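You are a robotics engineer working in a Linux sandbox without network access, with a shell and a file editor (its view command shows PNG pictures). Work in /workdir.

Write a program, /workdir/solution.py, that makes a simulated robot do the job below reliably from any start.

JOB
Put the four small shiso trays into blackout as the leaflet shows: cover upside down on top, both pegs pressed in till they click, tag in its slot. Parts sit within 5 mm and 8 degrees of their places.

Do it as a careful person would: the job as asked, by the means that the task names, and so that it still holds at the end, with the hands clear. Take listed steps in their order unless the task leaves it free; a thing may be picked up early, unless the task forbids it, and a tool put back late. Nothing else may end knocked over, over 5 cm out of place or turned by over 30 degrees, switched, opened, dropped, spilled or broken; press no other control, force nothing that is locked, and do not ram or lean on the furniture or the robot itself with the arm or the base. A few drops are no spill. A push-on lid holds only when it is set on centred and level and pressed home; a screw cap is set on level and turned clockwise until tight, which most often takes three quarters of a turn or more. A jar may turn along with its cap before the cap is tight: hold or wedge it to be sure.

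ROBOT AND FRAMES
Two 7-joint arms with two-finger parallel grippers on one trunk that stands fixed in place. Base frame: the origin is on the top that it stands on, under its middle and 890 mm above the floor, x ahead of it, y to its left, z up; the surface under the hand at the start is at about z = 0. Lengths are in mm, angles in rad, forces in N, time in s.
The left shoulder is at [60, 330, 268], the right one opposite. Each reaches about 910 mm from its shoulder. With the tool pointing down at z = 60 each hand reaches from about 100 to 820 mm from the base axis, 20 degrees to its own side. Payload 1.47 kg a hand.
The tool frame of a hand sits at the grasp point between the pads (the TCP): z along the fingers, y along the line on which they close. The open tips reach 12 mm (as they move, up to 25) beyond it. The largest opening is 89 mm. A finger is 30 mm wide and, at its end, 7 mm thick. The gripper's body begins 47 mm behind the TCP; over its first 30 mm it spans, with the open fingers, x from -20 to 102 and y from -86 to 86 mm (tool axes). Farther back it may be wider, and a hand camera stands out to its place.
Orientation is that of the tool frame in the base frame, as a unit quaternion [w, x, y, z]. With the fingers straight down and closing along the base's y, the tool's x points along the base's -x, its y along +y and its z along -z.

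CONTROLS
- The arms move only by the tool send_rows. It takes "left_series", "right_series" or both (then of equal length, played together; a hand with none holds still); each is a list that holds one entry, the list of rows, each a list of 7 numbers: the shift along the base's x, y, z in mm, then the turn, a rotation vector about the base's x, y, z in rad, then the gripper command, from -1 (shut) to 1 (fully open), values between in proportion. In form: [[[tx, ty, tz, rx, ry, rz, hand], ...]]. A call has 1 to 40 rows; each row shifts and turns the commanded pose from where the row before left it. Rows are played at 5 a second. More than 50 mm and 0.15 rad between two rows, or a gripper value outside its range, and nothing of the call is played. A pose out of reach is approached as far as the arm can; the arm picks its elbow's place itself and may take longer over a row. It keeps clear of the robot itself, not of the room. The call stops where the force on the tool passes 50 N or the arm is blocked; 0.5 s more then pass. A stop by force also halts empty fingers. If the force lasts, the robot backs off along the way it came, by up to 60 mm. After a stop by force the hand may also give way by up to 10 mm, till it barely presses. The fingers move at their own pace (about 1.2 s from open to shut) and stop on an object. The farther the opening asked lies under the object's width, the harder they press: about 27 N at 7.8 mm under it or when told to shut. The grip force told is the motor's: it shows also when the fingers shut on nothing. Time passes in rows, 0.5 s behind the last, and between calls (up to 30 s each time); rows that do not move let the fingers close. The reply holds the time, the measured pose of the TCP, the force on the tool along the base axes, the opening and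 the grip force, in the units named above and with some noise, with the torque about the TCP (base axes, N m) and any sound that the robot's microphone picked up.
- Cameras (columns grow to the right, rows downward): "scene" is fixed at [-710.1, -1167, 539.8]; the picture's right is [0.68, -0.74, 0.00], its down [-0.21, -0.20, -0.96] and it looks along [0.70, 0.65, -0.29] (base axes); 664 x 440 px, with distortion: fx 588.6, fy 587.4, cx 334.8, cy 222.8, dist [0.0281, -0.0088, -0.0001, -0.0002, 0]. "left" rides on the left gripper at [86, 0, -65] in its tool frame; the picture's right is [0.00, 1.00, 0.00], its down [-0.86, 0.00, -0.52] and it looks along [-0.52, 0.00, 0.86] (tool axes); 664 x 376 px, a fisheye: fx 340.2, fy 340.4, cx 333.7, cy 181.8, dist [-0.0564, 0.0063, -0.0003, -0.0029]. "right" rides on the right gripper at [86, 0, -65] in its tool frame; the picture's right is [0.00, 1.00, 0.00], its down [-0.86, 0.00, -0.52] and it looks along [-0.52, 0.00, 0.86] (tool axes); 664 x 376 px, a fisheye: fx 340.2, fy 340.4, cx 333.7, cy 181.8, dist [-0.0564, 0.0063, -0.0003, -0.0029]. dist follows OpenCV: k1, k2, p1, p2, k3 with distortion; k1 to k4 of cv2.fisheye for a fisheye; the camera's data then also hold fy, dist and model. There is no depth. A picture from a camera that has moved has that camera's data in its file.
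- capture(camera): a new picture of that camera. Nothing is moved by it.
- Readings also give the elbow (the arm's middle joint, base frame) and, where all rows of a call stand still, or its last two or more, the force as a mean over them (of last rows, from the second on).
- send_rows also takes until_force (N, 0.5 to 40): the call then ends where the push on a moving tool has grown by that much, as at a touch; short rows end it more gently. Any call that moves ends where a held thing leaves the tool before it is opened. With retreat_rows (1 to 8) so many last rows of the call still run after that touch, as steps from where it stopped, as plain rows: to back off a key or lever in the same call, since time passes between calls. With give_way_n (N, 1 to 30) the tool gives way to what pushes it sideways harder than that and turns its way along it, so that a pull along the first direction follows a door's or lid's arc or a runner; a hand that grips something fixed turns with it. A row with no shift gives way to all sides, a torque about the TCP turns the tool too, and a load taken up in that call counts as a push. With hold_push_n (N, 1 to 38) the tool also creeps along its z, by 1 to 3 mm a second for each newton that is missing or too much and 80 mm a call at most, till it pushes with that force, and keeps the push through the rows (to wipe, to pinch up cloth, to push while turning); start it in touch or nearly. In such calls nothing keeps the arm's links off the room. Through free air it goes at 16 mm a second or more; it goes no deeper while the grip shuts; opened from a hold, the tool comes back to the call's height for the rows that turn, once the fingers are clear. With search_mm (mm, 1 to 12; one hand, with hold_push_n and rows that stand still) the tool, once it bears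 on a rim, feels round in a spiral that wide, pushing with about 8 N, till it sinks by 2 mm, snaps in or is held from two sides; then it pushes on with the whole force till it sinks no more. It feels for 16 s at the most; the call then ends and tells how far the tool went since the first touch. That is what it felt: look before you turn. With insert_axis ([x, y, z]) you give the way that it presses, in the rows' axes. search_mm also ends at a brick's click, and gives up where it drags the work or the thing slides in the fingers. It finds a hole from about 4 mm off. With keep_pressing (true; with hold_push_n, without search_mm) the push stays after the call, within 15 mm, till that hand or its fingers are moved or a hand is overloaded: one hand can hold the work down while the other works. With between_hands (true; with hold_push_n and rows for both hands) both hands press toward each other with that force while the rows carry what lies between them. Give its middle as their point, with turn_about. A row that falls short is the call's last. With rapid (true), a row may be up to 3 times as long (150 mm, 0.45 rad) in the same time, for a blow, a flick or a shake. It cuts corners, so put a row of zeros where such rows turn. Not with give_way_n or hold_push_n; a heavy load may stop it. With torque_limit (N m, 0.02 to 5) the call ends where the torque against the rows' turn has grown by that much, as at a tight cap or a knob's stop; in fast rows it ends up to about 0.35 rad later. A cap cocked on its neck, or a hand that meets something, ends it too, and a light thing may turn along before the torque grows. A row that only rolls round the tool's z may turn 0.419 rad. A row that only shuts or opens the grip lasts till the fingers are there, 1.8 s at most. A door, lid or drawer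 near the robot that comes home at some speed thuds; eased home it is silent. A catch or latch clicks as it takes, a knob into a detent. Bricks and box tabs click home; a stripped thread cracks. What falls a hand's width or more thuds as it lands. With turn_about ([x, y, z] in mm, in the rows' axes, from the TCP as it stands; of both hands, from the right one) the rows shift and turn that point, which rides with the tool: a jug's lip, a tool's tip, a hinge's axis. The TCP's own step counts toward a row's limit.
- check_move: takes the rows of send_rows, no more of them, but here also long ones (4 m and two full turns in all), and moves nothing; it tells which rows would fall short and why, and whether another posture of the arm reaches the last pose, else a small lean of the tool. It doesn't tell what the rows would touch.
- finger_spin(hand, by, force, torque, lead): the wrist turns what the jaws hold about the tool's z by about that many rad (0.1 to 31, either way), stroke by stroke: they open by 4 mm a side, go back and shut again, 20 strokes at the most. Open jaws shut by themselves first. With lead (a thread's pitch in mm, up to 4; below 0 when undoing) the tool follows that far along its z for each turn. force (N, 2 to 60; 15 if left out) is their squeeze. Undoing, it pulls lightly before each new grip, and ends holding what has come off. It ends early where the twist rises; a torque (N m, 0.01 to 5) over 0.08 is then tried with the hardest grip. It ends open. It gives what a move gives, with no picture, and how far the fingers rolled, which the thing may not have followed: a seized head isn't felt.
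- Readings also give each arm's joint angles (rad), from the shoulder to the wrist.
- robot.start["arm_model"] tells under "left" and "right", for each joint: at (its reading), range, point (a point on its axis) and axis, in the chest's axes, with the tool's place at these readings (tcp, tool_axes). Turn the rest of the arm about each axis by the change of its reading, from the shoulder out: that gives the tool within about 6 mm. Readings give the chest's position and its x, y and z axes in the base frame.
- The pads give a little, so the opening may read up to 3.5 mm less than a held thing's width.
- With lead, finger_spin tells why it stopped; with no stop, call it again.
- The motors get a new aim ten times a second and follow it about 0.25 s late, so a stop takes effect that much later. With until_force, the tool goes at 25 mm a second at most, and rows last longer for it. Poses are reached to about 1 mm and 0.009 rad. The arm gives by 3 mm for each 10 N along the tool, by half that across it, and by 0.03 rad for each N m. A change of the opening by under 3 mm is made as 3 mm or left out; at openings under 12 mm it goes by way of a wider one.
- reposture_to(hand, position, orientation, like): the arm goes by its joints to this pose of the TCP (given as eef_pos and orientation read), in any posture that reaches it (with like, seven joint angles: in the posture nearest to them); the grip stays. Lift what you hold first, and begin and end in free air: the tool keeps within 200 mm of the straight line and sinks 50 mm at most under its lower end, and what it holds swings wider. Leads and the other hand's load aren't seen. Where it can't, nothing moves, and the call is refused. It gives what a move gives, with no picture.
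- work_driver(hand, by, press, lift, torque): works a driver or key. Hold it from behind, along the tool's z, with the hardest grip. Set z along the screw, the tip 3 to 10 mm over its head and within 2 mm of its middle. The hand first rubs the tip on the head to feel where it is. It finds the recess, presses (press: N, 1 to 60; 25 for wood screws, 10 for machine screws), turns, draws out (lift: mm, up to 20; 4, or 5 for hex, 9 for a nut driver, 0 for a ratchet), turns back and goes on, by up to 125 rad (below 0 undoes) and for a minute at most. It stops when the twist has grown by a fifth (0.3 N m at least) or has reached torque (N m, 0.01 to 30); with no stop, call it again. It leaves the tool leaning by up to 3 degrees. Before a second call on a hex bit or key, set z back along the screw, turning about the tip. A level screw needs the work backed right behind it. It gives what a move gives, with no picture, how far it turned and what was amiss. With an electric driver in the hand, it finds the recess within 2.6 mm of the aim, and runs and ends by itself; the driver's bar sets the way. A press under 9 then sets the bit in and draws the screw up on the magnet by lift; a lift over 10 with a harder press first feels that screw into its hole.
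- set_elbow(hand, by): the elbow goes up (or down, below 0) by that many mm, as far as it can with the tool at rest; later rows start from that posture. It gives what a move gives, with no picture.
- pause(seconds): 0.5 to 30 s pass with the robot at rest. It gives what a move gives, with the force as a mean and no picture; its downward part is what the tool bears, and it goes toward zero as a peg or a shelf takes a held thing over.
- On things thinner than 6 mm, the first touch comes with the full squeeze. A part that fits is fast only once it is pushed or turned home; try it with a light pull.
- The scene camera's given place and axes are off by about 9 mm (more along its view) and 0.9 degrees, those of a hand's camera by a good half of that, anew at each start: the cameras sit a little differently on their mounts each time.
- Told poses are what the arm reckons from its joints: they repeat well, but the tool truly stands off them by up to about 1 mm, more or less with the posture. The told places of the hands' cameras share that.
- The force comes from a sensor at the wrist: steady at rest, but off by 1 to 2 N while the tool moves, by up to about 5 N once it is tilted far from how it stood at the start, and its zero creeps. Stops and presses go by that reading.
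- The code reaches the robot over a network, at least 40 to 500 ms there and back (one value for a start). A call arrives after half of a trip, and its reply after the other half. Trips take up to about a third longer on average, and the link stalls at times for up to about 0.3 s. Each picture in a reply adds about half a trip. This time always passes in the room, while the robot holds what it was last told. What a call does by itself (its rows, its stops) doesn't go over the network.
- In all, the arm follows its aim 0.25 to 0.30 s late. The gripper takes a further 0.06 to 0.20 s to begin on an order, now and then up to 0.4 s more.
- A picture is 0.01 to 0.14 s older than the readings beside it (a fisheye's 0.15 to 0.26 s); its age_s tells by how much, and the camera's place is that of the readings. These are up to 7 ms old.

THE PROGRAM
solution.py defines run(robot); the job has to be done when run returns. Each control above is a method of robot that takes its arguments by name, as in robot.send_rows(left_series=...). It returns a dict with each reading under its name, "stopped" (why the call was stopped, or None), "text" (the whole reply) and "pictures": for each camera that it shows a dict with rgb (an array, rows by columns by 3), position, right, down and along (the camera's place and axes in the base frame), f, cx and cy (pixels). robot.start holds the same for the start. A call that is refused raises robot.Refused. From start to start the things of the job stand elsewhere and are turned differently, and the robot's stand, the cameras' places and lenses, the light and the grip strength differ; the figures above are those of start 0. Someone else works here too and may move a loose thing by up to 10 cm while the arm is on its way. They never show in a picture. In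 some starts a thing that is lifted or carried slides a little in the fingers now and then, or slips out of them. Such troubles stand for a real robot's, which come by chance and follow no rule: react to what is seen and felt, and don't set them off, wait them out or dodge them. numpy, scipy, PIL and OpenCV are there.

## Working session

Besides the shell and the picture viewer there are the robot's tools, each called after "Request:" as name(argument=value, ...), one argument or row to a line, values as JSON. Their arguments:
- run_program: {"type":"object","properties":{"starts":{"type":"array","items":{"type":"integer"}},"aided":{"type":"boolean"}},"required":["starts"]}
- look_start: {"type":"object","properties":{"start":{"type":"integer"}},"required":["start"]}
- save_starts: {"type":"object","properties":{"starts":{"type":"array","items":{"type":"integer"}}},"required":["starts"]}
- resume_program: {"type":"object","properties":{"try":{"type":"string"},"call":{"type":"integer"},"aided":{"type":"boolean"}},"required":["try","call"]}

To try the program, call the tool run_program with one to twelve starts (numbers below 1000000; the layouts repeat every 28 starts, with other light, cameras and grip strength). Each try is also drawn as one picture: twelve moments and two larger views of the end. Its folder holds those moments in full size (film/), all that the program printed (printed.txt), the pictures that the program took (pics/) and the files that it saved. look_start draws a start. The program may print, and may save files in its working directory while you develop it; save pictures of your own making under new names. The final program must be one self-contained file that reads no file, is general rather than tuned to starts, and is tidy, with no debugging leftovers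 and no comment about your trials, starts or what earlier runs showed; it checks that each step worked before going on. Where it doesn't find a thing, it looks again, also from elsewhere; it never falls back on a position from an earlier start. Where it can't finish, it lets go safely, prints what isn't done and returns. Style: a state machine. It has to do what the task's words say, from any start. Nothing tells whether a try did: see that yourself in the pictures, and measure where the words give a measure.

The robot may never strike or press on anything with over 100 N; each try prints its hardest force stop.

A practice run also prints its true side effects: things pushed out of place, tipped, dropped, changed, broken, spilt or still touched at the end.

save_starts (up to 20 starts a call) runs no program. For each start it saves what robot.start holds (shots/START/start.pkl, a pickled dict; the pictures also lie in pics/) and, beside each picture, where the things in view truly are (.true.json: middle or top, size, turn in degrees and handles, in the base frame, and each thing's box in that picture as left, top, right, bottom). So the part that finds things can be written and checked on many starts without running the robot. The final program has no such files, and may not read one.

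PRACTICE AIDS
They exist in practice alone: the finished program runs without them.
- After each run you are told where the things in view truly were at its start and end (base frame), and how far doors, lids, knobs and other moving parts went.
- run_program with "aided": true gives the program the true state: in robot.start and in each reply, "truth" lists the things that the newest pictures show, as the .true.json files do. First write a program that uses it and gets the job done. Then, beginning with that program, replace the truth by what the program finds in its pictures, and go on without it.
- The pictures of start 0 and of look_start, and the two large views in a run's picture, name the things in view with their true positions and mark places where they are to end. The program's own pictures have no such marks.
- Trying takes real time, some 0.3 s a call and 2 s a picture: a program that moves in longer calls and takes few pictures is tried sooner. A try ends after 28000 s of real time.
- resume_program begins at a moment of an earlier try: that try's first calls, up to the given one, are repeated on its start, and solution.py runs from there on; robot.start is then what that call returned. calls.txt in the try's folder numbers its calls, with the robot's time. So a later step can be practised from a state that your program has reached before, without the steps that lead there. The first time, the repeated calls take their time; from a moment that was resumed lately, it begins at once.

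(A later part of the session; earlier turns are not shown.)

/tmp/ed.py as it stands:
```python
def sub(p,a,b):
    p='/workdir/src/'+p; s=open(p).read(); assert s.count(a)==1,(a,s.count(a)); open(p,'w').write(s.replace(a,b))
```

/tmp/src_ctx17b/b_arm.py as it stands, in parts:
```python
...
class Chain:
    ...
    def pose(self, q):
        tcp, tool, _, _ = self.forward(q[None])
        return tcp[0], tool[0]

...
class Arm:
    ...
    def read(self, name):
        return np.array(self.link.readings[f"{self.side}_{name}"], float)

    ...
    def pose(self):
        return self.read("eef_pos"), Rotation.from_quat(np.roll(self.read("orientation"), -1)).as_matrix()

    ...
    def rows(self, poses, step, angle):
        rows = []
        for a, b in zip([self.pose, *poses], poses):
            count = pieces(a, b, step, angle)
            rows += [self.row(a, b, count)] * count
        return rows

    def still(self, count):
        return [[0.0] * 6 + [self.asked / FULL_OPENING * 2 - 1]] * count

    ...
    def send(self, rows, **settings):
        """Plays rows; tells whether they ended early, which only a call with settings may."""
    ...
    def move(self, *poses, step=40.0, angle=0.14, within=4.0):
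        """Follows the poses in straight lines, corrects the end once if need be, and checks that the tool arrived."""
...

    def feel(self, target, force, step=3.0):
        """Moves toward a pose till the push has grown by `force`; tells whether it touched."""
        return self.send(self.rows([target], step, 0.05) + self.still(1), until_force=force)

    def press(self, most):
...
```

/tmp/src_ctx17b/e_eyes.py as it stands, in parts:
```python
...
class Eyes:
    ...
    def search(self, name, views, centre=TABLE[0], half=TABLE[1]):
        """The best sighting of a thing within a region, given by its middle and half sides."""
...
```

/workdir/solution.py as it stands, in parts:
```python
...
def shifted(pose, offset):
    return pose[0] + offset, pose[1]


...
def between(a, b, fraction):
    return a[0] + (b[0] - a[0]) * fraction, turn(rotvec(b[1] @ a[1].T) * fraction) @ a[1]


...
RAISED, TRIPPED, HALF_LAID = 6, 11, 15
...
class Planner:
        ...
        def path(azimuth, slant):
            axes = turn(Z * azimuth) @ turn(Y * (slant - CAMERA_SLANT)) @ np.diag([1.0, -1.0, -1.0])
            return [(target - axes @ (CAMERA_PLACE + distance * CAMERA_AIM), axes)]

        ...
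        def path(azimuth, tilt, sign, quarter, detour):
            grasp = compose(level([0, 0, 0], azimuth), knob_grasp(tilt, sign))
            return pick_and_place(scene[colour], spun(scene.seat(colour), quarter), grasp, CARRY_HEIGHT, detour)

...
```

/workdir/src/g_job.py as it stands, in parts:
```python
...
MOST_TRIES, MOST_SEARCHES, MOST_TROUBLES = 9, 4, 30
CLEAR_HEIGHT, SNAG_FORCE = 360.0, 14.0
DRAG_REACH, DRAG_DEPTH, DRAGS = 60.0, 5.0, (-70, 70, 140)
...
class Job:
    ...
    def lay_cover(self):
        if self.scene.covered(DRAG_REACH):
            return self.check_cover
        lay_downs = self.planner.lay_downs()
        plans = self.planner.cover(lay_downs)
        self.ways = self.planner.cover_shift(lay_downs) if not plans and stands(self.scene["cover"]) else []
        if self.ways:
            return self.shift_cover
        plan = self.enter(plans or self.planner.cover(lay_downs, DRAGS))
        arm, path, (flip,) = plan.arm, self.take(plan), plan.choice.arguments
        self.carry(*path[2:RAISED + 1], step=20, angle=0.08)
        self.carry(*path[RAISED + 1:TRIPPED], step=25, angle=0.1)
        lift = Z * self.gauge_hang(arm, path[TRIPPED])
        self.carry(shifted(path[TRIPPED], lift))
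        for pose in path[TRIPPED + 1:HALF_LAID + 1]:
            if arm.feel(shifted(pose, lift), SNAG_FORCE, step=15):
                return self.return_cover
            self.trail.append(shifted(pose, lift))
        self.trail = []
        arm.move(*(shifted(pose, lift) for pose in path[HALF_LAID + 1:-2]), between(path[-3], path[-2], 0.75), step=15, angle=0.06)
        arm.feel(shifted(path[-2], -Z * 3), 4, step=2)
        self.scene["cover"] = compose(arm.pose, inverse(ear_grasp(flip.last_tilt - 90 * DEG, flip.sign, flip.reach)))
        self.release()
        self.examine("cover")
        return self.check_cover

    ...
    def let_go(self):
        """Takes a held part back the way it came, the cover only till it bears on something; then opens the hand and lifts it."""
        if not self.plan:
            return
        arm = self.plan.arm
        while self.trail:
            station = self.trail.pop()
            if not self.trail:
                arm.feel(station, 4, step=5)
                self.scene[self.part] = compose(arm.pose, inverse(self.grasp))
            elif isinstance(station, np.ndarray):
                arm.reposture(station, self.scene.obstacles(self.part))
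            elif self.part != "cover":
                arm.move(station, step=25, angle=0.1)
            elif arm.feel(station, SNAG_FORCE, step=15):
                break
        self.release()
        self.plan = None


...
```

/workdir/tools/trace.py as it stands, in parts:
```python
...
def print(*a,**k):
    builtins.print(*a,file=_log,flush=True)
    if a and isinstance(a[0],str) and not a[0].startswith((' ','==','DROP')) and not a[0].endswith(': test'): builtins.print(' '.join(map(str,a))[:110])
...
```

View /tmp/m157.png

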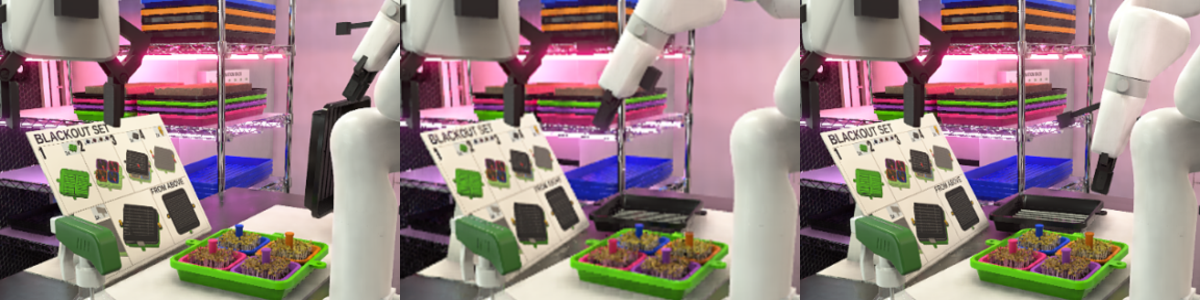

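Request:
resume_program(
  try="072_start157",
  call=242,
  aided=true,
)

```text
start 157: the program ran to its end; ended at 1404 s after 539 calls; force stops 0; side effects: none; picture: runs/074_start157/film.png
truly, at the start (base frame, mm): square watering tray middle [286.0, 259.0, 28.0], turned 1.0 degrees; small shiso tray middle [282.0, 624.0, 40.0], turned -92.0 degrees; small shiso tray middle [416.0, 480.0, 40.0], turned -1.0 degrees; small shiso tray middle [279.0, 484.0, 40.0], turned 90.0 degrees; small shiso tray middle [440.0, 720.0, 36.0], turned 10.0 degrees; square cover tray middle [244.0, -68.0, 28.0], turned -6.0 degrees; crop tag middle [184.0, 631.0, 37.0], turned -91.0 degrees; rim peg middle [172.0, 584.0, 17.0], turned -125.0 degrees; rim peg middle [118.0, 475.0, 9.0], turned -114.0 degrees; misting bottle trigger middle [269.0, 758.0, 184.0], turned to -0.0 degrees (shut 0.0, open 20.0); blackout leaflet middle [597.0, 260.0, 133.0], turned -89.0 degrees; misting bottle middle [239.0, 763.0, 114.0], turned 170.0 degrees; tray work board middle [312.0, 228.0, 17.0], turned -91.0 degrees
truly, at the end (base frame, mm): square watering tray middle [299.0, 257.0, 28.0], turned 3.0 degrees; square cover tray middle [299.0, 266.0, 68.0], turned -177.0 degrees; crop tag middle [306.0, 136.0, 51.0], turned -177.0 degrees; rim peg middle [433.0, 274.0, 54.0], turned -162.0 degrees; rim peg middle [165.0, 259.0, 54.0], turned 76.0 degrees; misting bottle trigger middle [269.0, 758.0, 184.0], turned to -0.0 degrees (shut 0.0, open 20.0); misting bottle middle [239.0, 763.0, 114.0], turned 170.0 degrees
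truly, parts that move: misting bottle trigger turns from 0 (shut) to 20 (open) degrees: -0 at the start, -0 to -0 on the way, -0 at the end
The cover has caught on something and is put back.
insert_tag: the way has to be planned anew
The blackout set is complete.
```

```bash
cd /workdir; grep -v "GLIDE" runs/074_start157/log.txt | cut -c1-200 | head -120
```

```text
      send_rows right 14.0 440.4 [389.3, 264.8, 338.9] F [0.3, -0.4, -2.6] w 24.8 []
      send_rows right 14.0 444.2 [321.8, 250.9, 322.0] F [0.0, -0.2, -2.2] w 24.8 []
      send_rows right 14.0 446.2 [306.9, 248.4, 324.8] F [0.6, 0.1, -0.4] w 24.8 ['stopped in row 3 (right hand): TOUCH']
The cover has caught on something and is put back.
      send_rows right 14.0 447.8 [321.6, 251.6, 322.2] F [0.2, -0.5, -2.2] w 24.8 []
      send_rows right 14.0 451.6 [389.3, 263.7, 338.4] F [-0.1, -0.3, -2.6] w 24.4 []
      send_rows right 14.0 453.4 [410.9, 268.7, 338.8] F [0.0, -0.5, -2.5] w 24.4 []
      send_rows right 14.0 456.6 [410.1, 268.5, 392.4] F [0.0, -0.3, -2.9] w 24.4 []
      send_rows right 14.0 462.8 [340.5, 157.9, 392.5] F [0.3, -0.1, -2.7] w 24.4 []
      send_rows right 14.0 469.0 [270.9, 47.1, 391.6] F [0.0, -0.2, -2.7] w 24.4 []
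      send_rows right 14.0 475.2 [200.2, -63.7, 392.4] F [0.0, 0.1, -2.5] w 24.4 []
      send_rows right 14.0 478.9 [201.9, -63.1, 326.2] F [-0.2, -0.4, -2.7] w 24.4 []
      send_rows right 14.0 485.9 [225.5, -66.7, 329.7] F [-0.1, 0.3, -2.6] w 24.4 []
      send_rows right 14.0 488.7 [225.1, -66.1, 285.5] F [-0.1, -0.2, -1.9] w 24.4 []
      send_rows right 14.0 490.9 [249.6, -68.2, 276.0] F [0.3, -0.2, 0.3] w 24.4 ['stopped in row 3 (right hand): TOUCH']
   plan left 0.5 tilt 25 args [2.79, 0.0]
   plan left 0.1 tilt 25 args [2.79, 0.0]
   plan left 0.2 tilt 25 args [1.92, 0.0]
   plan left 0.8 tilt 25 args [3.14, 0.0]
   plan left 0.3 tilt 25 args [-1.92, 0.0]
   plan right 0.6 tilt 25 args [-3.14, 0.0]
   plan right 0.2 tilt 25 args [-3.14, 0.0]
   plan right 0.2 tilt 25 args [-1.92, 0.0]
   plan right 0.6 tilt 25 args [-3.49, 0.0]
   plan right 0.2 tilt 25 args [1.92, 0.0]
== calibrate cover 588.0
   plan left 0.6 tilt 13 args [1.31, 0.21]
   plan left 0.1 tilt 13 args [2.09, 0.21]
   plan left 0.6 tilt 13 args [4.19, 0.21]
   plan right 0.3 tilt 13 args [1.31, 0.21]
   plan right 0.2 tilt 13 args [2.09, 0.21]
   plan right 0.4 tilt 13 args [5.5, 0.21]
   found 16 True 0.83 77 peg 1 [170.6, 583.8, 17.0] yaw -39 tilt 90 ERR [-1.4, -0.2, 0.0] ttilt 90
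   found 16 True 0.79 139 peg 2 [116.5, 475.4, 9.0] yaw -147 tilt 90 ERR [-1.5, 0.4, 0.0] ttilt 90
   plan right 0.2 tilt 25 args [5.5, 0.0]
   see 17  cover [271.4, -81.9, 48.0] yaw -60 tilt 0 ERR [-0.6, -0.9, 0.0] ttilt 0 moved 30.8
== check_pots pots 673.2
   plan left 0.3 tilt 25 args [3.93, 0.0]
   see 18  tray [285.5, 267.2, 48.0] yaw -89 tilt 0 ERR [-0.3, -0.8, -0.0] ttilt 0 moved 0.3
   see 18  pink [338.8, 324.3, 14.0] yaw -89 tilt 0 ERR [-0.2, 0.3, -0.5] ttilt 0 moved 1.1
   see 18  purple [229.7, 321.4, 14.0] yaw -89 tilt 0 ERR [-0.3, -0.6, -0.5] ttilt 0 moved 0.2
   see 18  orange [230.8, 211.3, 14.0] yaw -89 tilt 0 ERR [-0.2, -0.7, -0.5] ttilt 0 moved 1.0
   see 18  blue [338.9, 215.8, 14.0] yaw -89 tilt 0 ERR [-0.1, -1.2, -0.5] ttilt 0 moved 3.2
== lay_cover cover 688.6
== shift_cover cover 688.6
   plan right 1.9 tilt 0 args [37.0, 0.0, 3.14, 1.0, 170.0]
   see 19  cover [272.2, -81.7, 48.0] yaw -60 tilt 0 ERR [0.2, -0.7, 0.0] ttilt 0 moved 0.8
      send_rows right 6 714.2 [391.3, -13.3, 83.7] F [0.4, 0.1, -0.9] w 39.6 []
      send_rows right 5 719.2 [391.5, -13.0, 58.6] F [0.4, 0.1, -0.9] w 39.6 []
      send_rows right 4 733.6 [382.3, -261.0, 59.2] F [0.6, -0.3, -0.7] w 25.5 ['stopped in row 9 (right hand): TOUCH']
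   plan right 0.2 tilt 25 args [5.5, 0.0]
   see 20  cover [332.3, -133.6, 48.0] yaw -159 tilt 0 ERR [-0.7, -0.6, 0.0] ttilt 0 moved 0.6
== lay_cover cover 745.6
   plan right 2.6 tilt 55 args [1.0, 0.52, 0.0, 0.96, 0.0, 8.0, -1.0, 0.0, 0.17, 0.0, 100.0]
   see 21  cover [332.4, -133.7, 48.3] yaw -159 tilt 0 ERR [-0.6, -0.8, 0.3] ttilt 0 moved 0.3
      send_rows right 6 764.8 [384.5, -267.8, 85.9] F [0.6, 0.0, -1.1] w 40.5 []
      send_rows right 5 769.6 [384.6, -268.4, 61.5] F [0.3, 0.0, -1.3] w 40.5 []
== gauge_hang cover 786.4
      send_rows right 3 789.6 [409.7, 268.2, 341.6] F [0.4, -0.1, -1.1] w 26.0 ['stopped in row 12 (right hand): TOUCH']
    hang 4.0
      send_rows right 14.0 792.8 [388.4, 263.5, 340.4] F [0.5, -0.4, 5.5] w 26.0 []
      send_rows right 14.0 796.7 [318.9, 251.8, 325.2] F [-2.9, -1.0, 8.8] w 25.5 []
      send_rows right 14.0 800.6 [253.5, 238.7, 284.7] F [-6.2, -1.4, 8.0] w 25.5 []
      send_rows right 14.0 804.6 [200.6, 227.0, 231.2] F [-8.7, -2.2, 5.9] w 25.5 []
      send_rows right 4 812.1 [150.2, 217.7, 71.8] F [2.0, 0.5, -1.3] w 25.5 []
   plan right 0.2 tilt 25 args [0.0, 0.0]
   see 22  cover [287.4, 244.3, 50.5] yaw -79 tilt 179 ERR [-0.6, -1.1, -0.5] ttilt 179 moved 3.6
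== check_cover cover 824.5
   plan right 0.2 tilt 25 args [5.5, 0.87]
   see 23  tray [296.3, 264.2, 48.0] yaw -87 tilt 0 ERR [-1.2, -1.8, 0.0] ttilt 0 moved 11.1
   see 23  cover [286.6, 244.5, 50.5] yaw -79 tilt 179 ERR [-1.3, -0.8, -0.5] ttilt 179 moved 0.8
   plan right 0.3 tilt 25 args [0.79, 0.0]
   see 24  tray [297.0, 264.6, 48.0] yaw -87 tilt 0 ERR [-0.5, -1.4, 0.0] ttilt 0 moved 0.9
   see 24  cover [287.6, 244.3, 50.5] yaw -79 tilt 179 ERR [-0.3, -1.1, -0.5] ttilt 179 moved 1.0
== place_peg peg 1 840.4
   plan right 0.1 tilt 25 args [0.79, 0.0]
   see 25  tray [297.0, 264.9, 48.0] yaw -87 tilt 0 ERR [-0.5, -1.1, 0.0] ttilt 0 moved 0.3
   see 25  cover [287.6, 244.5, 50.5] yaw -79 tilt 179 ERR [-0.3, -0.8, -0.5] ttilt 179 moved 0.2
== shift_part peg 1 846.2
   plan left 3.1 tilt 12 args [[20.74, -1.06, 4.1], 0.0, 0.0]
   see 26  peg 1 [171.2, 583.8, 17.0] yaw 148 tilt 90 ERR [-0.8, -0.2, 0.0] ttilt 90 moved 0.6
      send_rows left 6 878.4 [174.9, 582.2, 62.5] F [-0.3, 0.0, -0.1] w 38.4 []
      send_rows left 5 881.8 [175.3, 582.1, 37.6] F [-0.1, -0.1, -0.4] w 38.4 []
      send_rows left 10 885.6 [175.6, 582.0, 51.1] F [-0.2, 0.0, -0.5] w 17.9 []
   plan left 0.8 tilt 12 args [[20.74, -1.06, 4.1], 0.0]
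      send_rows left 3 901.4 [252.1, -12.1, 37.0] F [-0.1, 0.1, 0.1] w 17.7 ['stopped in row 9 (left hand): TOUCH']
   see 27  peg 1 [256.2, -15.3, 17.0] yaw 112 tilt 90 ERR [0.2, -0.3, 0.0] ttilt 90 moved 4.2
== place_peg peg 1 906.2
   plan right 0.4 tilt 25 args [1.57, 0.0]
   see 28  tray [297.1, 265.3, 48.0] yaw -87 tilt 0 ERR [-0.5, -0.7, 0.0] ttilt 0 moved 0.4
   see 28  cover [287.8, 244.9, 50.5] yaw -79 tilt 179 ERR [-0.2, -0.4, -0.5] ttilt 179 moved 0.4
== peg_to_tray peg 1 921.2
   plan right 1.1 tilt 45 args [[21.21, 0.0, 20.19], 0.0, 0.0]
   see 29  peg 1 [255.2, -16.0, 17.0] yaw 108 tilt 90 ERR [-0.8, -1.0, 0.0] ttilt 90 moved 1.2
      send_rows right 6 938.9 [240.4, -3.0, 63.3] F [0.6, -0.2, -1.1] w 25.5 []
      send_rows right 5 943.9 [240.8, -2.7, 38.0] F [0.3, -0.2, -1.0] w 25.5 []
      send_rows right 10 947.6 [239.7, -1.8, 51.0] F [0.5, -0.5, -1.0] w 17.7 []
   plan right 2.0 tilt 45 args [[21.21, 0.0, 20.19], -1.4]
   see 30  tray [296.2, 265.7, 48.0] yaw -87 tilt 0 ERR [-1.3, -0.3, 0.0] ttilt 0 moved 0.9
   see 30  cover [286.7, 244.9, 50.5] yaw -79 tilt 179 ERR [-1.3, -0.4, -0.5] ttilt 179 moved 1.1
   see 30  peg 1 [429.7, 272.8, 130.4] yaw -77 tilt 2 ERR [-1.3, -0.2, -0.6] ttilt 1 moved 4.2
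== seek peg 1 958.2 [423.58 250.22  91.51]
      send_rows right 3 963.2 [423.8, 250.4, 93.1] F [0.9, -0.1, -0.9] w 17.2 []
      send_rows right 5 965.6 [424.0, 250.9, 85.5] F [1.3, 0.2, 1.7] w 17.2 []
== seek peg 1 967.9 [435.42 251.83  82.71]
      send_rows right 5 972.4 [435.6, 251.5, 81.9] F [0.8, -0.4, -0.7] w 17.2 ['stopped in row 5 (right hand): TOUCH']
      send_rows right 5 977.2 [438.0, 251.5, 81.8] F [0.2, 0.0, -0.5] w 17.2 ['stopped in row 6 (right hand): TOUCH']
      send_rows right 5 983.1 [436.2, 254.4, 80.0] F [1.1, 0.0, -0.6] w 17.2 ['stopped in row 5 (right hand): TOUCH']
      send_rows right 5 989.6 [434.6, 254.0, 79.0] F [0.8, -0.6, -0.3] w 17.2 ['stopped in row 7 (right hand): TOUCH']
      send_rows right 5 996.2 [434.8, 252.3, 78.8] F [1.1, 0.5, -0.2] w 17.2 ['stopped in row 8 (right hand): TOUCH']
   see 31  tray [296.6, 265.1, 48.0] yaw -87 tilt 0 ERR [-0.9, -0.9, 0.0] ttilt 0 moved 0.7
   see 31  cover [284.9, 249.7, 50.5] yaw -81 tilt 179 ERR [-9.0, -0.7, -0.5] ttilt 179 moved 5.0
   see 31  peg 1 [426.4, 268.1, 60.9] yaw 115 tilt 29 ERR [-2.6, 3.1, -3.1] ttilt 35 moved 5.7
== press_peg peg 1 1001.0
== place_peg peg 1 1001.0
   plan right 0.3 tilt 25 args [0.79, 0.0]
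   see 32  tray [297.3, 264.9, 48.0] yaw -87 tilt 0 ERR [-0.2, -1.0, 0.0] ttilt 0 moved 0.8
   see 32  cover [293.8, 250.1, 50.0] yaw -81 tilt 179 ERR [-0.1, -0.3, -1.0] ttilt 179 moved 8.9
== peg_to_tray peg 1 1013.9
   plan left 1.1 tilt 14 args [[5.63, 0.0, 31.46], 5.76, 0.0]
```

```bash
cd /workdir; cat > /tmp/gauges.py <<'EOF'
import glob,re
for f in sorted(glob.glob('/workdir/runs/0[4-7]*/log.txt')):
    L=[l for l in open(f) if 'GLIDE' not in l]
    for i,l in enumerate(L):
        if l.startswith('== gauge_hang') and i+2<len(L):
            m=re.search(r'\[([-\d.]+), ([-\d.]+), ([-\d.]+)\]',L[i+1])
            if not m or 'hang' not in L[i+2]: continue
            plan=[x for x in L[max(0,i-14):i] if x.startswith('   plan') and x.count(',')>7]
            a=eval(plan[-1].split('args')[1]) if plan else [0]*11
            mv=next((x.split('moved')[1].strip() for x in L[i:i+40] if re.match(r'\s+see \d+\s+tray',x)),'-')
            print(f.split('/')[3],'z',m[3],'lean %.2f skew %.2f h %d'%(a[1],a[8],a[-1]),L[i+2].strip()[:10],'row',re.search(r'row (\d+)',L[i+1])[1] if 'row ' in L[i+1] else '-','tray moved',mv)
EOF
python3 /tmp/gauges.py > /tmp/g.txt; wc -l /tmp/g.txt; sort -k5,5 -k3,3n /tmp/g.txt | awk '{print}' | cut -c1-100 | awk '$11>3.9 || $NF>5'
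```

```text
100 /tmp/g.txt
058_start126 z 319.1 lean -0.35 skew 0.00 h 40 hang 4.0 row 6 tray moved 0.1
061_start134 z 319.9 lean -0.35 skew 0.00 h 40 hang 4.0 row 6 tray moved 0.8
047_start87 z 320.9 lean -0.35 skew 0.00 h 100 hang 4.0 row 18 tray moved 0.6
061_start136 z 324.2 lean -0.35 skew 0.00 h 40 hang 4.0 row 5 tray moved 1.4
047_start81 z 344.7 lean -0.35 skew 0.00 h 100 hang 4.0 row 13 tray moved 0.6
041_start42 z 298.7 lean 0.00 skew 0.00 h 0 hang -1.58 row 9 tray moved 5.3
042_start49 z 314.5 lean 0.00 skew 0.00 h 0 hang 4.0 row 6 tray moved 0.1
046_start77 z 314.6 lean 0.00 skew 0.00 h 0 hang 4.0 row 5 tray moved 0.5
042_start45 z 316.5 lean 0.00 skew 0.00 h 0 hang 4.0 row 18 tray moved 0.6
046_start79 z 318.7 lean 0.00 skew 0.00 h 0 hang 4.0 row 6 tray moved 0.5
046_start76 z 319.7 lean 0.00 skew 0.00 h 0 hang 4.0 row 6 tray moved 0.9
046_start71 z 319.8 lean 0.00 skew 0.00 h 0 hang 4.0 row 6 tray moved 0.7
042_start53 z 320.2 lean 0.00 skew 0.00 h 0 hang 4.0 row 6 tray moved 0.8
044_start58 z 320.9 lean 0.00 skew 0.00 h 0 hang 4.0 row 6 tray moved 0.6
046_start74 z 323.4 lean 0.00 skew 0.00 h 0 hang 4.0 row 5 tray moved 0.0
046_start75 z 343.5 lean 0.00 skew 0.00 h 0 hang 4.0 row 13 tray moved 0.5
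044_start63 z 346.0 lean 0.00 skew 0.00 h 0 hang 4.0 row 12 tray moved 1.3
048_start86 z 303.0 lean 0.09 skew 0.00 h 40 hang -1.98 row 9 tray moved 6.2
049_start100 z 317.0 lean 0.09 skew 0.00 h 40 hang 4.0 row 7 tray moved 1.3
061_start139 z 318.5 lean 0.09 skew 0.00 h 40 hang 4.0 row 6 tray moved 1.0
058_start122 z 318.7 lean 0.09 skew 0.00 h 40 hang 4.0 row 6 tray moved 1.0
048_start93 z 319.4 lean 0.09 skew 0.00 h 40 hang 4.0 row 6 tray moved 0.8
047_start84 z 321.9 lean 0.09 skew 0.00 h 40 hang 4.0 row 5 tray moved 0.7
061_start131 z 342.5 lean 0.09 skew 0.00 h 100 hang 4.0 row 13 tray moved 0.8
065_start146 z 288.9 lean 0.52 skew 0.00 h 40 hang -3.39 row 11 tray moved 7.1
061_start132 z 314.7 lean 0.52 skew 0.00 h 40 hang 4.0 row 5 tray moved 0.6
058_start123 z 314.8 lean 0.52 skew 0.00 h 40 hang 4.0 row 6 tray moved 0.9
052_start116 z 316.1 lean 0.52 skew 0.00 h 100 hang 4.0 row 17 tray moved 0.8
061_start137 z 316.7 lean 0.52 skew 0.00 h 40 hang 4.0 row 5 tray moved 0.3
065_start153 z 316.8 lean 0.52 skew 0.00 h 40 hang 4.0 row 5 tray moved 1.0
058_start120 z 317.1 lean 0.52 skew 0.00 h 40 hang 4.0 row 5 tray moved 1.6
058_start129 z 340.6 lean 0.52 skew 0.17 h 100 hang 4.0 row 13 tray moved 1.7
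049_start101 z 341.1 lean 0.52 skew 0.17 h 100 hang 4.0 row 12 tray moved 1.4
074_start157 z 341.6 lean 0.52 skew 0.17 h 100 hang 4.0 row 12 tray moved 11.1
```

```bash
cd /workdir; cat > /tmp/e4.py <<'EOF'
exec(open('/tmp/ed.py').read())
sub('b_arm.py','''    def feel(self, target, force, step=3.0):
        """Moves toward a pose till the push has grown by `force`; tells whether it touched."""
        return self.send(self.rows([target], step, 0.05) + self.still(1), until_force=force)
''','''    def feel(self, target, force, step=3.0, via=()):
        """Moves toward a pose till the push has grown by `force`; tells whether it touched."""
        return self.send(self.rows([*via, target], step, 0.05) + self.still(1), until_force=force)
''')
sub('g_job.py','''        for pose in path[TRIPPED + 1:HALF_LAID + 1]:
            if arm.feel(shifted(pose, lift), SNAG_FORCE, step=15):
                return self.return_cover
            self.trail.append(shifted(pose, lift))
        self.trail = []
        arm.move(*(shifted(pose, lift) for pose in path[HALF_LAID + 1:-2]), between(path[-3], path[-2], 0.75), step=15, angle=0.06)
''','''        arc = [shifted(pose, lift) for pose in path[TRIPPED + 1:-2]]
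        caught = arm.feel(between(path[-3], path[-2], 0.75), SNAG_FORCE, step=15, via=arc)
        if caught and arm.pose[0][2] > path[HALF_LAID][0][2]:
            self.trail += [pose for pose in arc if pose[0][2] > arm.pose[0][2]]
            return self.return_cover
        self.trail = []
''')
sub('g_job.py','360.0, 14.0','360.0, 18.0')
sub('g_job.py','arm.feel(station, SNAG_FORCE, step=15)','arm.feel(station, SNAG_FORCE / 2, step=15)')
EOF
python3 /tmp/e4.py; diff -r /tmp/src_ctx17b src; cat src/[a-y]_*.py > solution.py; cp solution.py /tmp/final_v4.py; python3 -m pyflakes solution.py; python3 -c "import ast;ast.parse(open('solution.py').read())"
```

```text
diff -r /tmp/src_ctx17b/b_arm.py src/b_arm.py
380c380
<     def feel(self, target, force, step=3.0):
---
>     def feel(self, target, force, step=3.0, via=()):
382c382
<         return self.send(self.rows([target], step, 0.05) + self.still(1), until_force=force)
---
>         return self.send(self.rows([*via, target], step, 0.05) + self.still(1), until_force=force)
diff -r /tmp/src_ctx17b/f_plans.py src/f_plans.py
16c16,19
< RAISED, TRIPPED = 6, 11
---
> # The hanging cover may sway by this much.
> SWAY = 28.0
> # Indices in the cover's path: it hangs free, it is about to trip, it is half way down.
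> RAISED, TRIPPED, HALF_LAID = 6, 11, 15
209c212
<         obstacles, hindrances = scene.obstacles("ears", "cover"), scene.obstacles("cover") + ROBOT_STAND
---
>         obstacles, hindrances = scene.obstacles("ears", "cover"), scene.obstacles("ears", "cover", "board") + scene.fittings() + ROBOT_STAND
219,221c222,224
<         def free(poses):
<             swept = [placed(COVER_SPHERES, between(a, b, f)) for a, b in zip(poses, poses[1:]) for f in np.linspace(0, 1, 5)]
<             return room_for(np.vstack(swept), hindrances) > 0
---
>         def room_on(poses):
>             swept = np.vstack([placed(COVER_SPHERES, between(a, b, f)) for a, b in zip(poses, poses[1:]) for f in np.linspace(0, 1, 7)])
>             return room_for(swept, hindrances) if room_for(swept, [EARS.placed(scene["tray"])]) > 0 else 0
240c243,244
<                     if swing < 4.8 and free(poses[:-1]):
---
>                     room = room_on(poses[:-1]) if swing < 4.8 else 0
>                     if room > 0:
242c246,248
<                         options[arm].append(option(path, swing / 5 + length / 800 + (flip.tilt + flip.last_tilt - 1) * 1.2 + EAR_REACH - flip.reach, flip))
---
>                         strain = (flip.tilt + flip.last_tilt - 1) * 1.2 + EAR_REACH - flip.reach
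>                         options[arm].append(option(path, swing / 5 + length / 800 + strain + max(0, SWAY - room) / 15, flip))
>                     if room > SWAY:
diff -r /tmp/src_ctx17b/g_job.py src/g_job.py
6c6
< CLEAR_HEIGHT = 360.0
---
> CLEAR_HEIGHT, SNAG_FORCE = 360.0, 18.0
150a151,155
>         arc = [shifted(pose, lift) for pose in path[TRIPPED + 1:-2]]
>         caught = arm.feel(between(path[-3], path[-2], 0.75), SNAG_FORCE, step=15, via=arc)
>         if caught and arm.pose[0][2] > path[HALF_LAID][0][2]:
>             self.trail += [pose for pose in arc if pose[0][2] > arm.pose[0][2]]
>             return self.return_cover
152d156
<         arm.move(*(shifted(pose, lift) for pose in path[TRIPPED + 1:-2]), between(path[-3], path[-2], 0.75), step=15, angle=0.06)
158a163,170
>     def return_cover(self):
>         """Takes back a cover that has caught on something; the small trays are then to be checked again."""
>         print("The cover has caught on something and is put back.")
>         self.let_go()
>         self.done.discard("pots")
>         self.examine("cover")
>         return self.choose
> 
474c486
<         """Takes a held part back the way it came, then opens the hand and lifts it."""
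---
>         """Takes a held part back the way it came, the cover only till it bears on something; then opens the hand and lifts it."""
485c497
<             else:
---
>             elif self.part != "cover":
486a499,500
>             elif arm.feel(station, SNAG_FORCE / 2, step=15):
>                 break
python3.13: No module named pyflakes
```

Request:
run_program(
  starts=[166,167,168,169,170,171,172,173,174,175,176,177],
)

```text
start 166: the program ran to its end; ended at 813 s after 449 calls; force stops 0; side effects: none; picture: runs/075_start166/film.png
truly, at the start (base frame, mm): square watering tray middle [273.0, -150.0, 28.0], turned 177.0 degrees; small shiso tray middle [283.0, 250.0, 40.0], turned -91.0 degrees; small shiso tray middle [422.0, 110.0, 40.0], turned 0.0 degrees; small shiso tray middle [284.0, 110.0, 40.0], turned 91.0 degrees; small shiso tray middle [459.0, 275.0, 40.0], turned -149.0 degrees; square cover tray middle [327.0, -539.0, 28.0], turned -8.0 degrees; crop tag middle [185.0, 255.0, 37.0], turned -90.0 degrees; rim peg middle [191.0, 52.0, 17.0], turned -117.0 degrees; rim peg middle [209.0, 166.0, 17.0], turned -17.0 degrees; misting bottle trigger middle [269.0, 458.0, 184.0], turned to -0.0 degrees (shut 0.0, open 20.0); blackout leaflet middle [595.0, -100.0, 133.0], turned -90.0 degrees; tray work board middle [324.0, -145.0, 17.0], turned -90.0 degrees; misting bottle middle [239.0, 463.0, 114.0], turned 170.0 degrees
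truly, at the end (base frame, mm): square watering tray middle [273.0, -150.0, 28.0], turned 177.0 degrees; square cover tray middle [273.0, -158.0, 68.0], turned 177.0 degrees; crop tag middle [280.0, -27.0, 51.0], turned 177.0 degrees; rim peg middle [139.0, -152.0, 54.0], turned -177.0 degrees; rim peg middle [406.0, -165.0, 55.0], turned 50.0 degrees; misting bottle trigger middle [269.0, 458.0, 184.0], turned to -0.0 degrees (shut 0.0, open 20.0); misting bottle middle [239.0, 463.0, 114.0], turned 170.0 degrees
truly, parts that move: misting bottle trigger turns from 0 (shut) to 20 (open) degrees: -0 at the start, -0 to -0 on the way, -0 at the end
The blackout set is complete.

start 167: the program ran to its end; ended at 778 s after 480 calls; force stops 0; side effects: none; picture: runs/075_start167/film.png
truly, at the start (base frame, mm): square watering tray middle [331.0, -130.0, 28.0], turned -90.0 degrees; small shiso tray middle [285.0, 245.0, 40.0], turned -91.0 degrees; small shiso tray middle [463.0, 135.0, 40.0], turned -2.0 degrees; small shiso tray middle [285.0, 105.0, 40.0], turned 91.0 degrees; small shiso tray middle [492.0, 277.0, 39.0], turned -155.0 degrees; square cover tray middle [309.0, -434.0, 28.0], turned 179.0 degrees; crop tag middle [187.0, 250.0, 37.0], turned -90.0 degrees; rim peg middle [190.0, 63.0, 17.0], turned -107.0 degrees; rim peg middle [219.0, 107.0, 17.0], turned -22.0 degrees; misting bottle trigger middle [269.0, 408.0, 184.0], turned to -0.0 degrees (shut 0.0, open 20.0); misting bottle middle [239.0, 413.0, 114.0], turned 170.0 degrees; blackout leaflet middle [595.0, -150.0, 133.0], turned -90.0 degrees; tray work board middle [325.0, -150.0, 17.0], turned -90.0 degrees
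truly, at the end (base frame, mm): square watering tray middle [332.0, -131.0, 28.0], turned -90.0 degrees; square cover tray middle [341.0, -131.0, 68.0], turned 90.0 degrees; crop tag middle [209.0, -131.0, 51.0], turned 90.0 degrees; rim peg middle [340.0, 4.0, 54.0], turned 104.0 degrees; rim peg middle [341.0, -265.0, 54.0], turned -100.0 degrees; misting bottle trigger middle [269.0, 408.0, 184.0], turned to -0.0 degrees (shut 0.0, open 20.0); misting bottle middle [239.0, 413.0, 114.0], turned 170.0 degrees
truly, parts that move: misting bottle trigger turns from 0 (shut) to 20 (open) degrees: -0 at the start, -0 to -0 on the way, -0 at the end
The blackout set is complete.

start 168: the program ran to its end; ended at 909 s after 573 calls; force stops 0; side effects: none; picture: runs/075_start168/film.png
truly, at the start (base frame, mm): square watering tray middle [326.0, -191.0, 28.0], turned -90.0 degrees; small shiso tray middle [280.0, 184.0, 40.0], turned -91.0 degrees; small shiso tray middle [418.0, 44.0, 40.0], turned 0.0 degrees; small shiso tray middle [280.0, 44.0, 40.0], turned 91.0 degrees; small shiso tray middle [479.0, 182.0, 40.0], turned 108.0 degrees; square cover tray middle [295.0, -588.0, 28.0], turned -157.0 degrees; crop tag middle [182.0, 189.0, 37.0], turned -90.0 degrees; rim peg middle [185.0, -7.0, 17.0], turned 174.0 degrees; rim peg middle [209.0, 110.0, 17.0], turned -83.0 degrees; misting bottle trigger middle [269.0, 358.0, 184.0], turned to -0.0 degrees (shut 0.0, open 20.0); misting bottle middle [239.0, 363.0, 114.0], turned 170.0 degrees; blackout leaflet middle [595.0, -203.0, 133.0], turned -91.0 degrees; tray work board middle [319.0, -211.0, 17.0], turned -90.0 degrees
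truly, at the end (base frame, mm): square watering tray middle [326.0, -191.0, 28.0], turned -90.0 degrees; square cover tray middle [335.0, -191.0, 68.0], turned 90.0 degrees; crop tag middle [182.0, 190.0, 37.0], turned -90.0 degrees; rim peg middle [335.0, -325.0, 54.0], turned -98.0 degrees; rim peg middle [342.0, -62.0, 62.0], turned 72.0 degrees; tray work board middle [319.0, -211.0, 17.0], turned -90.0 degrees; blackout leaflet middle [595.0, -203.0, 133.0], turned -91.0 degrees; misting bottle trigger middle [269.0, 358.0, 184.0], turned to -0.0 degrees (shut 0.0, open 20.0); misting bottle middle [239.0, 363.0, 114.0], turned 170.0 degrees
truly, parts that move: misting bottle trigger turns from 0 (shut) to 20 (open) degrees: -0 at the start, -0 to -0 on the way, -0 at the end
seat_pot: stopped in row 4 (left hand): the held thing left the tool; the commanded pose is now the measured one
seat_pot: stopped in row 5 (left hand): the held thing left the tool; the commanded pose is now the measured one
seat_pot: stopped in row 5 (left hand): the held thing left the tool; the commanded pose is now the measured one
place_peg: no way to take peg 2
place_peg: no way to take peg 2
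place_peg: no way to take peg 2
place_peg: no way to take peg 2
place_peg: no way to take peg 2
place_peg: no way to take peg 2
place_peg: no way to take peg 2
Not done: peg 2, tag

start 169: the program ran to its end; ended at 739 s after 467 calls; force stops 0; side effects: none; picture: runs/075_start169/film.png
truly, at the start (base frame, mm): square watering tray middle [331.0, -180.0, 28.0], turned -90.0 degrees; small shiso tray middle [285.0, 195.0, 40.0], turned -91.0 degrees; small shiso tray middle [423.0, 55.0, 40.0], turned 0.0 degrees; small shiso tray middle [285.0, 55.0, 40.0], turned 91.0 degrees; small shiso tray middle [499.0, 314.0, 32.0], turned 169.0 degrees; square cover tray middle [284.0, -564.0, 28.0], turned -22.0 degrees; crop tag middle [187.0, 200.0, 37.0], turned -90.0 degrees; rim peg middle [171.0, 19.0, 17.0], turned 18.0 degrees; rim peg middle [185.0, 145.0, 17.0], turned 152.0 degrees; misting bottle trigger middle [269.0, 358.0, 184.0], turned to -0.0 degrees (shut 0.0, open 20.0); misting bottle middle [239.0, 363.0, 114.0], turned 170.0 degrees; blackout leaflet middle [595.0, -200.0, 133.0], turned -90.0 degrees; tray work board middle [325.0, -200.0, 17.0], turned -90.0 degrees
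truly, at the end (base frame, mm): square watering tray middle [333.0, -179.0, 28.0], turned -90.0 degrees; square cover tray middle [341.0, -179.0, 68.0], turned 90.0 degrees; crop tag middle [210.0, -180.0, 51.0], turned -90.0 degrees; rim peg middle [342.0, -313.0, 54.0], turned -124.0 degrees; rim peg middle [341.0, -45.0, 54.0], turned 143.0 degrees
truly, parts that move: misting bottle trigger turns from 0 (shut) to 20 (open) degrees: -0 at the start, -0 to -0 on the way, -0 at the end
The blackout set is complete.

start 170: the program ran to its end; ended at 747 s after 443 calls; force stops 0; side effects: none; picture: runs/075_start170/film.png
truly, at the start (base frame, mm): square watering tray middle [325.0, -123.0, 28.0], turned -91.0 degrees; small shiso tray middle [342.0, 289.0, 40.0], turned 4.0 degrees; small shiso tray middle [420.0, 111.0, 40.0], turned -1.0 degrees; small shiso tray middle [282.0, 113.0, 40.0], turned 90.0 degrees; small shiso tray middle [501.0, 285.0, 38.0], turned 14.0 degrees; square cover tray middle [369.0, -530.0, 28.0], turned -180.0 degrees; crop tag middle [186.0, 259.0, 37.0], turned -91.0 degrees; rim peg middle [185.0, 174.0, 29.0], turned -91.0 degrees; rim peg middle [148.0, 121.0, 9.0], turned -179.0 degrees; misting bottle trigger middle [269.0, 408.0, 184.0], turned to -0.0 degrees (shut 0.0, open 20.0); blackout leaflet middle [595.0, -150.0, 133.0], turned -90.0 degrees; tray work board middle [318.0, -143.0, 17.0], turned -91.0 degrees; misting bottle middle [239.0, 413.0, 114.0], turned 170.0 degrees
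truly, at the end (base frame, mm): square watering tray middle [326.0, -123.0, 28.0], turned -90.0 degrees; square cover tray middle [335.0, -123.0, 68.0], turned -90.0 degrees; crop tag middle [203.0, -122.0, 51.0], turned 90.0 degrees; rim peg middle [333.0, -257.0, 55.0], turned 91.0 degrees; rim peg middle [336.0, 11.0, 54.0], turned 62.0 degrees; misting bottle middle [239.0, 413.0, 114.0], turned 170.0 degrees
truly, parts that move: misting bottle trigger turns from 0 (shut) to 20 (open) degrees: -0 at the start, -0 to -0 on the way, -0 at the end
The blackout set is complete.

start 171: the program ran to its end; ended at 849 s after 436 calls; force stops 0; side effects: none; picture: runs/075_start171/film.png
truly, at the start (base frame, mm): square watering tray middle [331.0, -180.0, 28.0], turned -90.0 degrees; small shiso tray middle [285.0, 215.0, 40.0], turned -76.0 degrees; small shiso tray middle [423.0, 55.0, 40.0], turned 0.0 degrees; small shiso tray middle [285.0, 55.0, 40.0], turned 91.0 degrees; small shiso tray middle [463.0, 320.0, 32.0], turned -106.0 degrees; square cover tray middle [276.0, -580.0, 28.0], turned 89.0 degrees; crop tag middle [187.0, 200.0, 37.0], turned -90.0 degrees; rim peg middle [187.0, 115.0, 29.0], turned -90.0 degrees; rim peg middle [187.0, 55.0, 29.0], turned -90.0 degrees; misting bottle trigger middle [269.0, 358.0, 184.0], turned to -0.0 degrees (shut 0.0, open 20.0); tray work board middle [325.0, -200.0, 17.0], turned -90.0 degrees; misting bottle middle [239.0, 363.0, 114.0], turned 170.0 degrees; blackout leaflet middle [600.0, -198.0, 133.0], turned -89.0 degrees
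truly, at the end (base frame, mm): square watering tray middle [332.0, -180.0, 28.0], turned -90.0 degrees; square cover tray middle [341.0, -180.0, 68.0], turned -90.0 degrees; crop tag middle [209.0, -181.0, 51.0], turned 91.0 degrees; rim peg middle [340.0, -46.0, 54.0], turned -84.0 degrees; rim peg middle [342.0, -314.0, 54.0], turned -121.0 degrees
truly, parts that move: misting bottle trigger turns from 0 (shut) to 20 (open) degrees: -0 at the start, -0 to -0 on the way, -0 at the end
The blackout set is complete.

start 172: the program ran to its end; ended at 849 s after 485 calls; force stops 0; side effects: none; picture: runs/075_start172/film.png
truly, at the start (base frame, mm): square watering tray middle [318.0, -75.0, 28.0], turned 8.0 degrees; small shiso tray middle [350.0, 305.0, 40.0], turned 71.0 degrees; small shiso tray middle [423.0, 155.0, 40.0], turned 0.0 degrees; small shiso tray middle [285.0, 155.0, 40.0], turned 91.0 degrees; small shiso tray middle [503.0, 331.0, 37.0], turned -6.0 degrees; square cover tray middle [307.0, -485.0, 28.0], turned -161.0 degrees; crop tag middle [187.0, 300.0, 37.0], turned -90.0 degrees; rim peg middle [187.0, 215.0, 29.0], turned -90.0 degrees; rim peg middle [187.0, 117.0, 17.0], turned -106.0 degrees; misting bottle trigger middle [269.0, 458.0, 184.0], turned to -0.0 degrees (shut 0.0, open 20.0); blackout leaflet middle [595.0, -100.0, 133.0], turned -90.0 degrees; misting bottle middle [239.0, 463.0, 114.0], turned 170.0 degrees; tray work board middle [325.0, -100.0, 17.0], turned -90.0 degrees
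truly, at the end (base frame, mm): square watering tray middle [326.0, -74.0, 28.0], turned 8.0 degrees; square cover tray middle [325.0, -65.0, 68.0], turned -172.0 degrees; crop tag middle [344.0, -195.0, 51.0], turned 8.0 degrees; rim peg middle [192.0, -84.0, 54.0], turned 6.0 degrees; rim peg middle [458.0, -46.0, 54.0], turned 0.0 degrees; misting bottle trigger middle [269.0, 458.0, 184.0], turned to -0.0 degrees (shut 0.0, open 20.0); misting bottle middle [239.0, 463.0, 114.0], turned 170.0 degrees
truly, parts that move: misting bottle trigger turns from 0 (shut) to 20 (open) degrees: -0 at the start, -0 to -0 on the way, -0 at the end
The blackout set is complete.

start 173: the program ran to its end; ended at 780 s after 485 calls; force stops 0; side effects: none; picture: runs/075_start173/film.png
truly, at the start (base frame, mm): square watering tray middle [324.0, -210.0, 28.0], turned 86.0 degrees; small shiso tray middle [285.0, 195.0, 40.0], turned -91.0 degrees; small shiso tray middle [471.0, 101.0, 40.0], turned 161.0 degrees; small shiso tray middle [295.0, 38.0, 40.0], turned -176.0 degrees; small shiso tray middle [578.0, 274.0, 32.0], turned 165.0 degrees; square cover tray middle [313.0, -570.0, 28.0], turned 92.0 degrees; crop tag middle [187.0, 200.0, 37.0], turned -90.0 degrees; rim peg middle [187.0, 115.0, 29.0], turned -90.0 degrees; rim peg middle [208.0, 53.0, 17.0], turned 169.0 degrees; misting bottle trigger middle [269.0, 358.0, 184.0], turned to -0.0 degrees (shut 0.0, open 20.0); misting bottle middle [239.0, 363.0, 114.0], turned 170.0 degrees; tray work board middle [325.0, -200.0, 17.0], turned -90.0 degrees; blackout leaflet middle [602.0, -206.0, 133.0], turned -89.0 degrees
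truly, at the end (base frame, mm): square watering tray middle [324.0, -209.0, 28.0], turned 86.0 degrees; square cover tray middle [316.0, -208.0, 68.0], turned -94.0 degrees; crop tag middle [446.0, -217.0, 51.0], turned -94.0 degrees; rim peg middle [307.0, -342.0, 54.0], turned -120.0 degrees; rim peg middle [324.0, -75.0, 55.0], turned 96.0 degrees
truly, parts that move: misting bottle trigger turns from 0 (shut) to 20 (open) degrees: -0 at the start, -0 to -0 on the way, -0 at the end
The blackout set is complete.

start 174: the program ran to its end; ended at 838 s after 521 calls; force stops 0; side effects: none; picture: runs/075_start174/film.png
truly, at the start (base frame, mm): square watering tray middle [291.0, -102.0, 28.0], turned -165.0 degrees; small shiso tray middle [285.0, 295.0, 40.0], turned -91.0 degrees; small shiso tray middle [467.0, 177.0, 40.0], turned 1.0 degrees; small shiso tray middle [285.0, 155.0, 40.0], turned 91.0 degrees; small shiso tray middle [472.0, 336.0, 40.0], turned 60.0 degrees; square cover tray middle [320.0, -503.0, 28.0], turned -150.0 degrees; crop tag middle [187.0, 300.0, 37.0], turned -90.0 degrees; rim peg middle [187.0, 215.0, 29.0], turned -90.0 degrees; rim peg middle [178.0, 115.0, 17.0], turned 158.0 degrees; blackout leaflet middle [595.0, -100.0, 133.0], turned -90.0 degrees; misting bottle trigger middle [269.0, 458.0, 184.0], turned to -0.0 degrees (shut 0.0, open 20.0); misting bottle middle [239.0, 463.0, 114.0], turned 170.0 degrees; tray work board middle [325.0, -100.0, 17.0], turned -90.0 degrees
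truly, at the end (base frame, mm): square watering tray middle [291.0, -101.0, 28.0], turned -165.0 degrees; square cover tray middle [294.0, -109.0, 68.0], turned 15.0 degrees; crop tag middle [259.0, 17.0, 51.0], turned 16.0 degrees; rim peg middle [165.0, -145.0, 54.0], turned 134.0 degrees; rim peg middle [423.0, -74.0, 54.0], turned 42.0 degrees; misting bottle trigger middle [269.0, 458.0, 184.0], turned to -0.0 degrees (shut 0.0, open 20.0); misting bottle middle [239.0, 463.0, 114.0], turned 170.0 degrees
truly, parts that move: misting bottle trigger turns from 0 (shut) to 20 (open) degrees: -0 at the start, -0 to -0 on the way, -0 at the end
seat_pot: stopped in row 6 (left hand): the held thing left the tool; the commanded pose is now the measured one
seat_pot: stopped in row 4 (left hand): the held thing left the tool; the commanded pose is now the measured one
The blackout set is complete.

start 175: the program ran to its end; ended at 883 s after 474 calls; force stops 0; side effects: none; picture: runs/075_start175/film.png
truly, at the start (base frame, mm): square watering tray middle [261.0, 65.0, 28.0], turned -166.0 degrees; small shiso tray middle [290.0, 517.0, 40.0], turned -100.0 degrees; small shiso tray middle [417.0, 348.0, 40.0], turned -1.0 degrees; small shiso tray middle [279.0, 351.0, 40.0], turned 90.0 degrees; small shiso tray middle [474.0, 543.0, 40.0], turned -31.0 degrees; square cover tray middle [287.0, -300.0, 28.0], turned -97.0 degrees; crop tag middle [184.0, 498.0, 37.0], turned -91.0 degrees; rim peg middle [182.0, 413.0, 29.0], turned -91.0 degrees; rim peg middle [192.0, 254.0, 17.0], turned 109.0 degrees; misting bottle trigger middle [269.0, 658.0, 184.0], turned to -0.0 degrees (shut 0.0, open 20.0); blackout leaflet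 middle [595.0, 100.0, 133.0], turned -90.0 degrees; misting bottle middle [239.0, 663.0, 114.0], turned 170.0 degrees; tray work board middle [313.0, 95.0, 17.0], turned -91.0 degrees
truly, at the end (base frame, mm): square watering tray middle [261.0, 66.0, 28.0], turned -165.0 degrees; square cover tray middle [264.0, 58.0, 68.0], turned -165.0 degrees; crop tag middle [231.0, 184.0, 51.0], turned -165.0 degrees; rim peg middle [134.0, 24.0, 54.0], turned 159.0 degrees; rim peg middle [393.0, 92.0, 54.0], turned 26.0 degrees; misting bottle trigger middle [269.0, 658.0, 184.0], turned to -0.0 degrees (shut 0.0, open 20.0); misting bottle middle [239.0, 663.0, 114.0], turned 170.0 degrees
truly, parts that move: misting bottle trigger turns from 0 (shut) to 20 (open) degrees: -0 at the start, -0 to -0 on the way, -0 at the end
seat_pot: the fingers missed pink, 0 mm apart
The blackout set is complete.

start 176: the program ran to its end; ended at 782 s after 498 calls; force stops 0; side effects: none; picture: runs/075_start176/film.png
truly, at the start (base frame, mm): square watering tray middle [324.0, -214.0, 28.0], turned -90.0 degrees; small shiso tray middle [314.0, 197.0, 40.0], turned -88.0 degrees; small shiso tray middle [415.0, 21.0, 40.0], turned 0.0 degrees; small shiso tray middle [277.0, 21.0, 40.0], turned 91.0 degrees; small shiso tray middle [467.0, 221.0, 40.0], turned 92.0 degrees; square cover tray middle [318.0, -603.0, 28.0], turned -75.0 degrees; crop tag middle [179.0, 166.0, 37.0], turned -90.0 degrees; rim peg middle [208.0, 42.0, 17.0], turned -177.0 degrees; rim peg middle [191.0, -12.0, 17.0], turned -62.0 degrees; tray work board middle [318.0, -234.0, 17.0], turned -90.0 degrees; misting bottle middle [239.0, 363.0, 114.0],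 turned 170.0 degrees; blackout leaflet middle [597.0, -290.0, 133.0], turned -89.0 degrees
truly, at the end (base frame, mm): square watering tray middle [325.0, -214.0, 28.0], turned -90.0 degrees; small shiso tray middle [388.0, -158.0, 46.0], turned -90.0 degrees; small shiso tray middle [279.0, -160.0, 46.0], turned 0.0 degrees; small shiso tray middle [388.0, -268.0, 46.0], turned 90.0 degrees; small shiso tray middle [278.0, -269.0, 46.0], turned 90.0 degrees; square cover tray middle [334.0, -214.0, 68.0], turned 90.0 degrees; crop tag middle [203.0, -213.0, 51.0], turned -90.0 degrees; rim peg middle [334.0, -80.0, 54.0], turned 98.0 degrees; rim peg middle [334.0, -348.0, 55.0], turned -78.0 degrees
truly, parts that move: misting bottle trigger turns from 0 (shut) to 20 (open) degrees: -0 at the start, -0 to -0 on the way, -0 at the end
The blackout set is complete.

start 177: the program ran to its end; ended at 752 s after 449 calls; force stops 0; side effects: none; picture: runs/075_start177/film.png
truly, at the start (base frame, mm): square watering tray middle [331.0, -180.0, 28.0], turned -90.0 degrees; small shiso tray middle [285.0, 195.0, 40.0], turned -91.0 degrees; small shiso tray middle [423.0, 55.0, 40.0], turned 0.0 degrees; small shiso tray middle [285.0, 55.0, 40.0], turned 91.0 degrees; small shiso tray middle [545.0, 220.0, 32.0], turned 85.0 degrees; square cover tray middle [259.0, -502.0, 28.0], turned -179.0 degrees; crop tag middle [187.0, 200.0, 37.0], turned -90.0 degrees; rim peg middle [187.0, 55.0, 29.0], turned 15.0 degrees; rim peg middle [170.0, -84.0, 17.0], turned -179.0 degrees; misting bottle trigger middle [269.0, 358.0, 184.0], turned to -0.0 degrees (shut 0.0, open 20.0); misting bottle middle [239.0, 363.0, 114.0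], turned 170.0 degrees; tray work board middle [325.0, -200.0, 17.0], turned -90.0 degrees; blackout leaflet middle [595.0, -200.0, 133.0], turned -90.0 degrees
truly, at the end (base frame, mm): square watering tray middle [332.0, -179.0, 28.0], turned -90.0 degrees; square cover tray middle [341.0, -179.0, 68.0], turned -90.0 degrees; crop tag middle [210.0, -180.0, 51.0], turned 90.0 degrees; rim peg middle [341.0, -313.0, 54.0], turned -164.0 degrees; rim peg middle [340.0, -45.0, 55.0], turned 100.0 degrees
truly, parts that move: misting bottle trigger turns from 0 (shut) to 20 (open) degrees: -0 at the start, -0 to -0 on the way, -0 at the end
The blackout set is complete.
```

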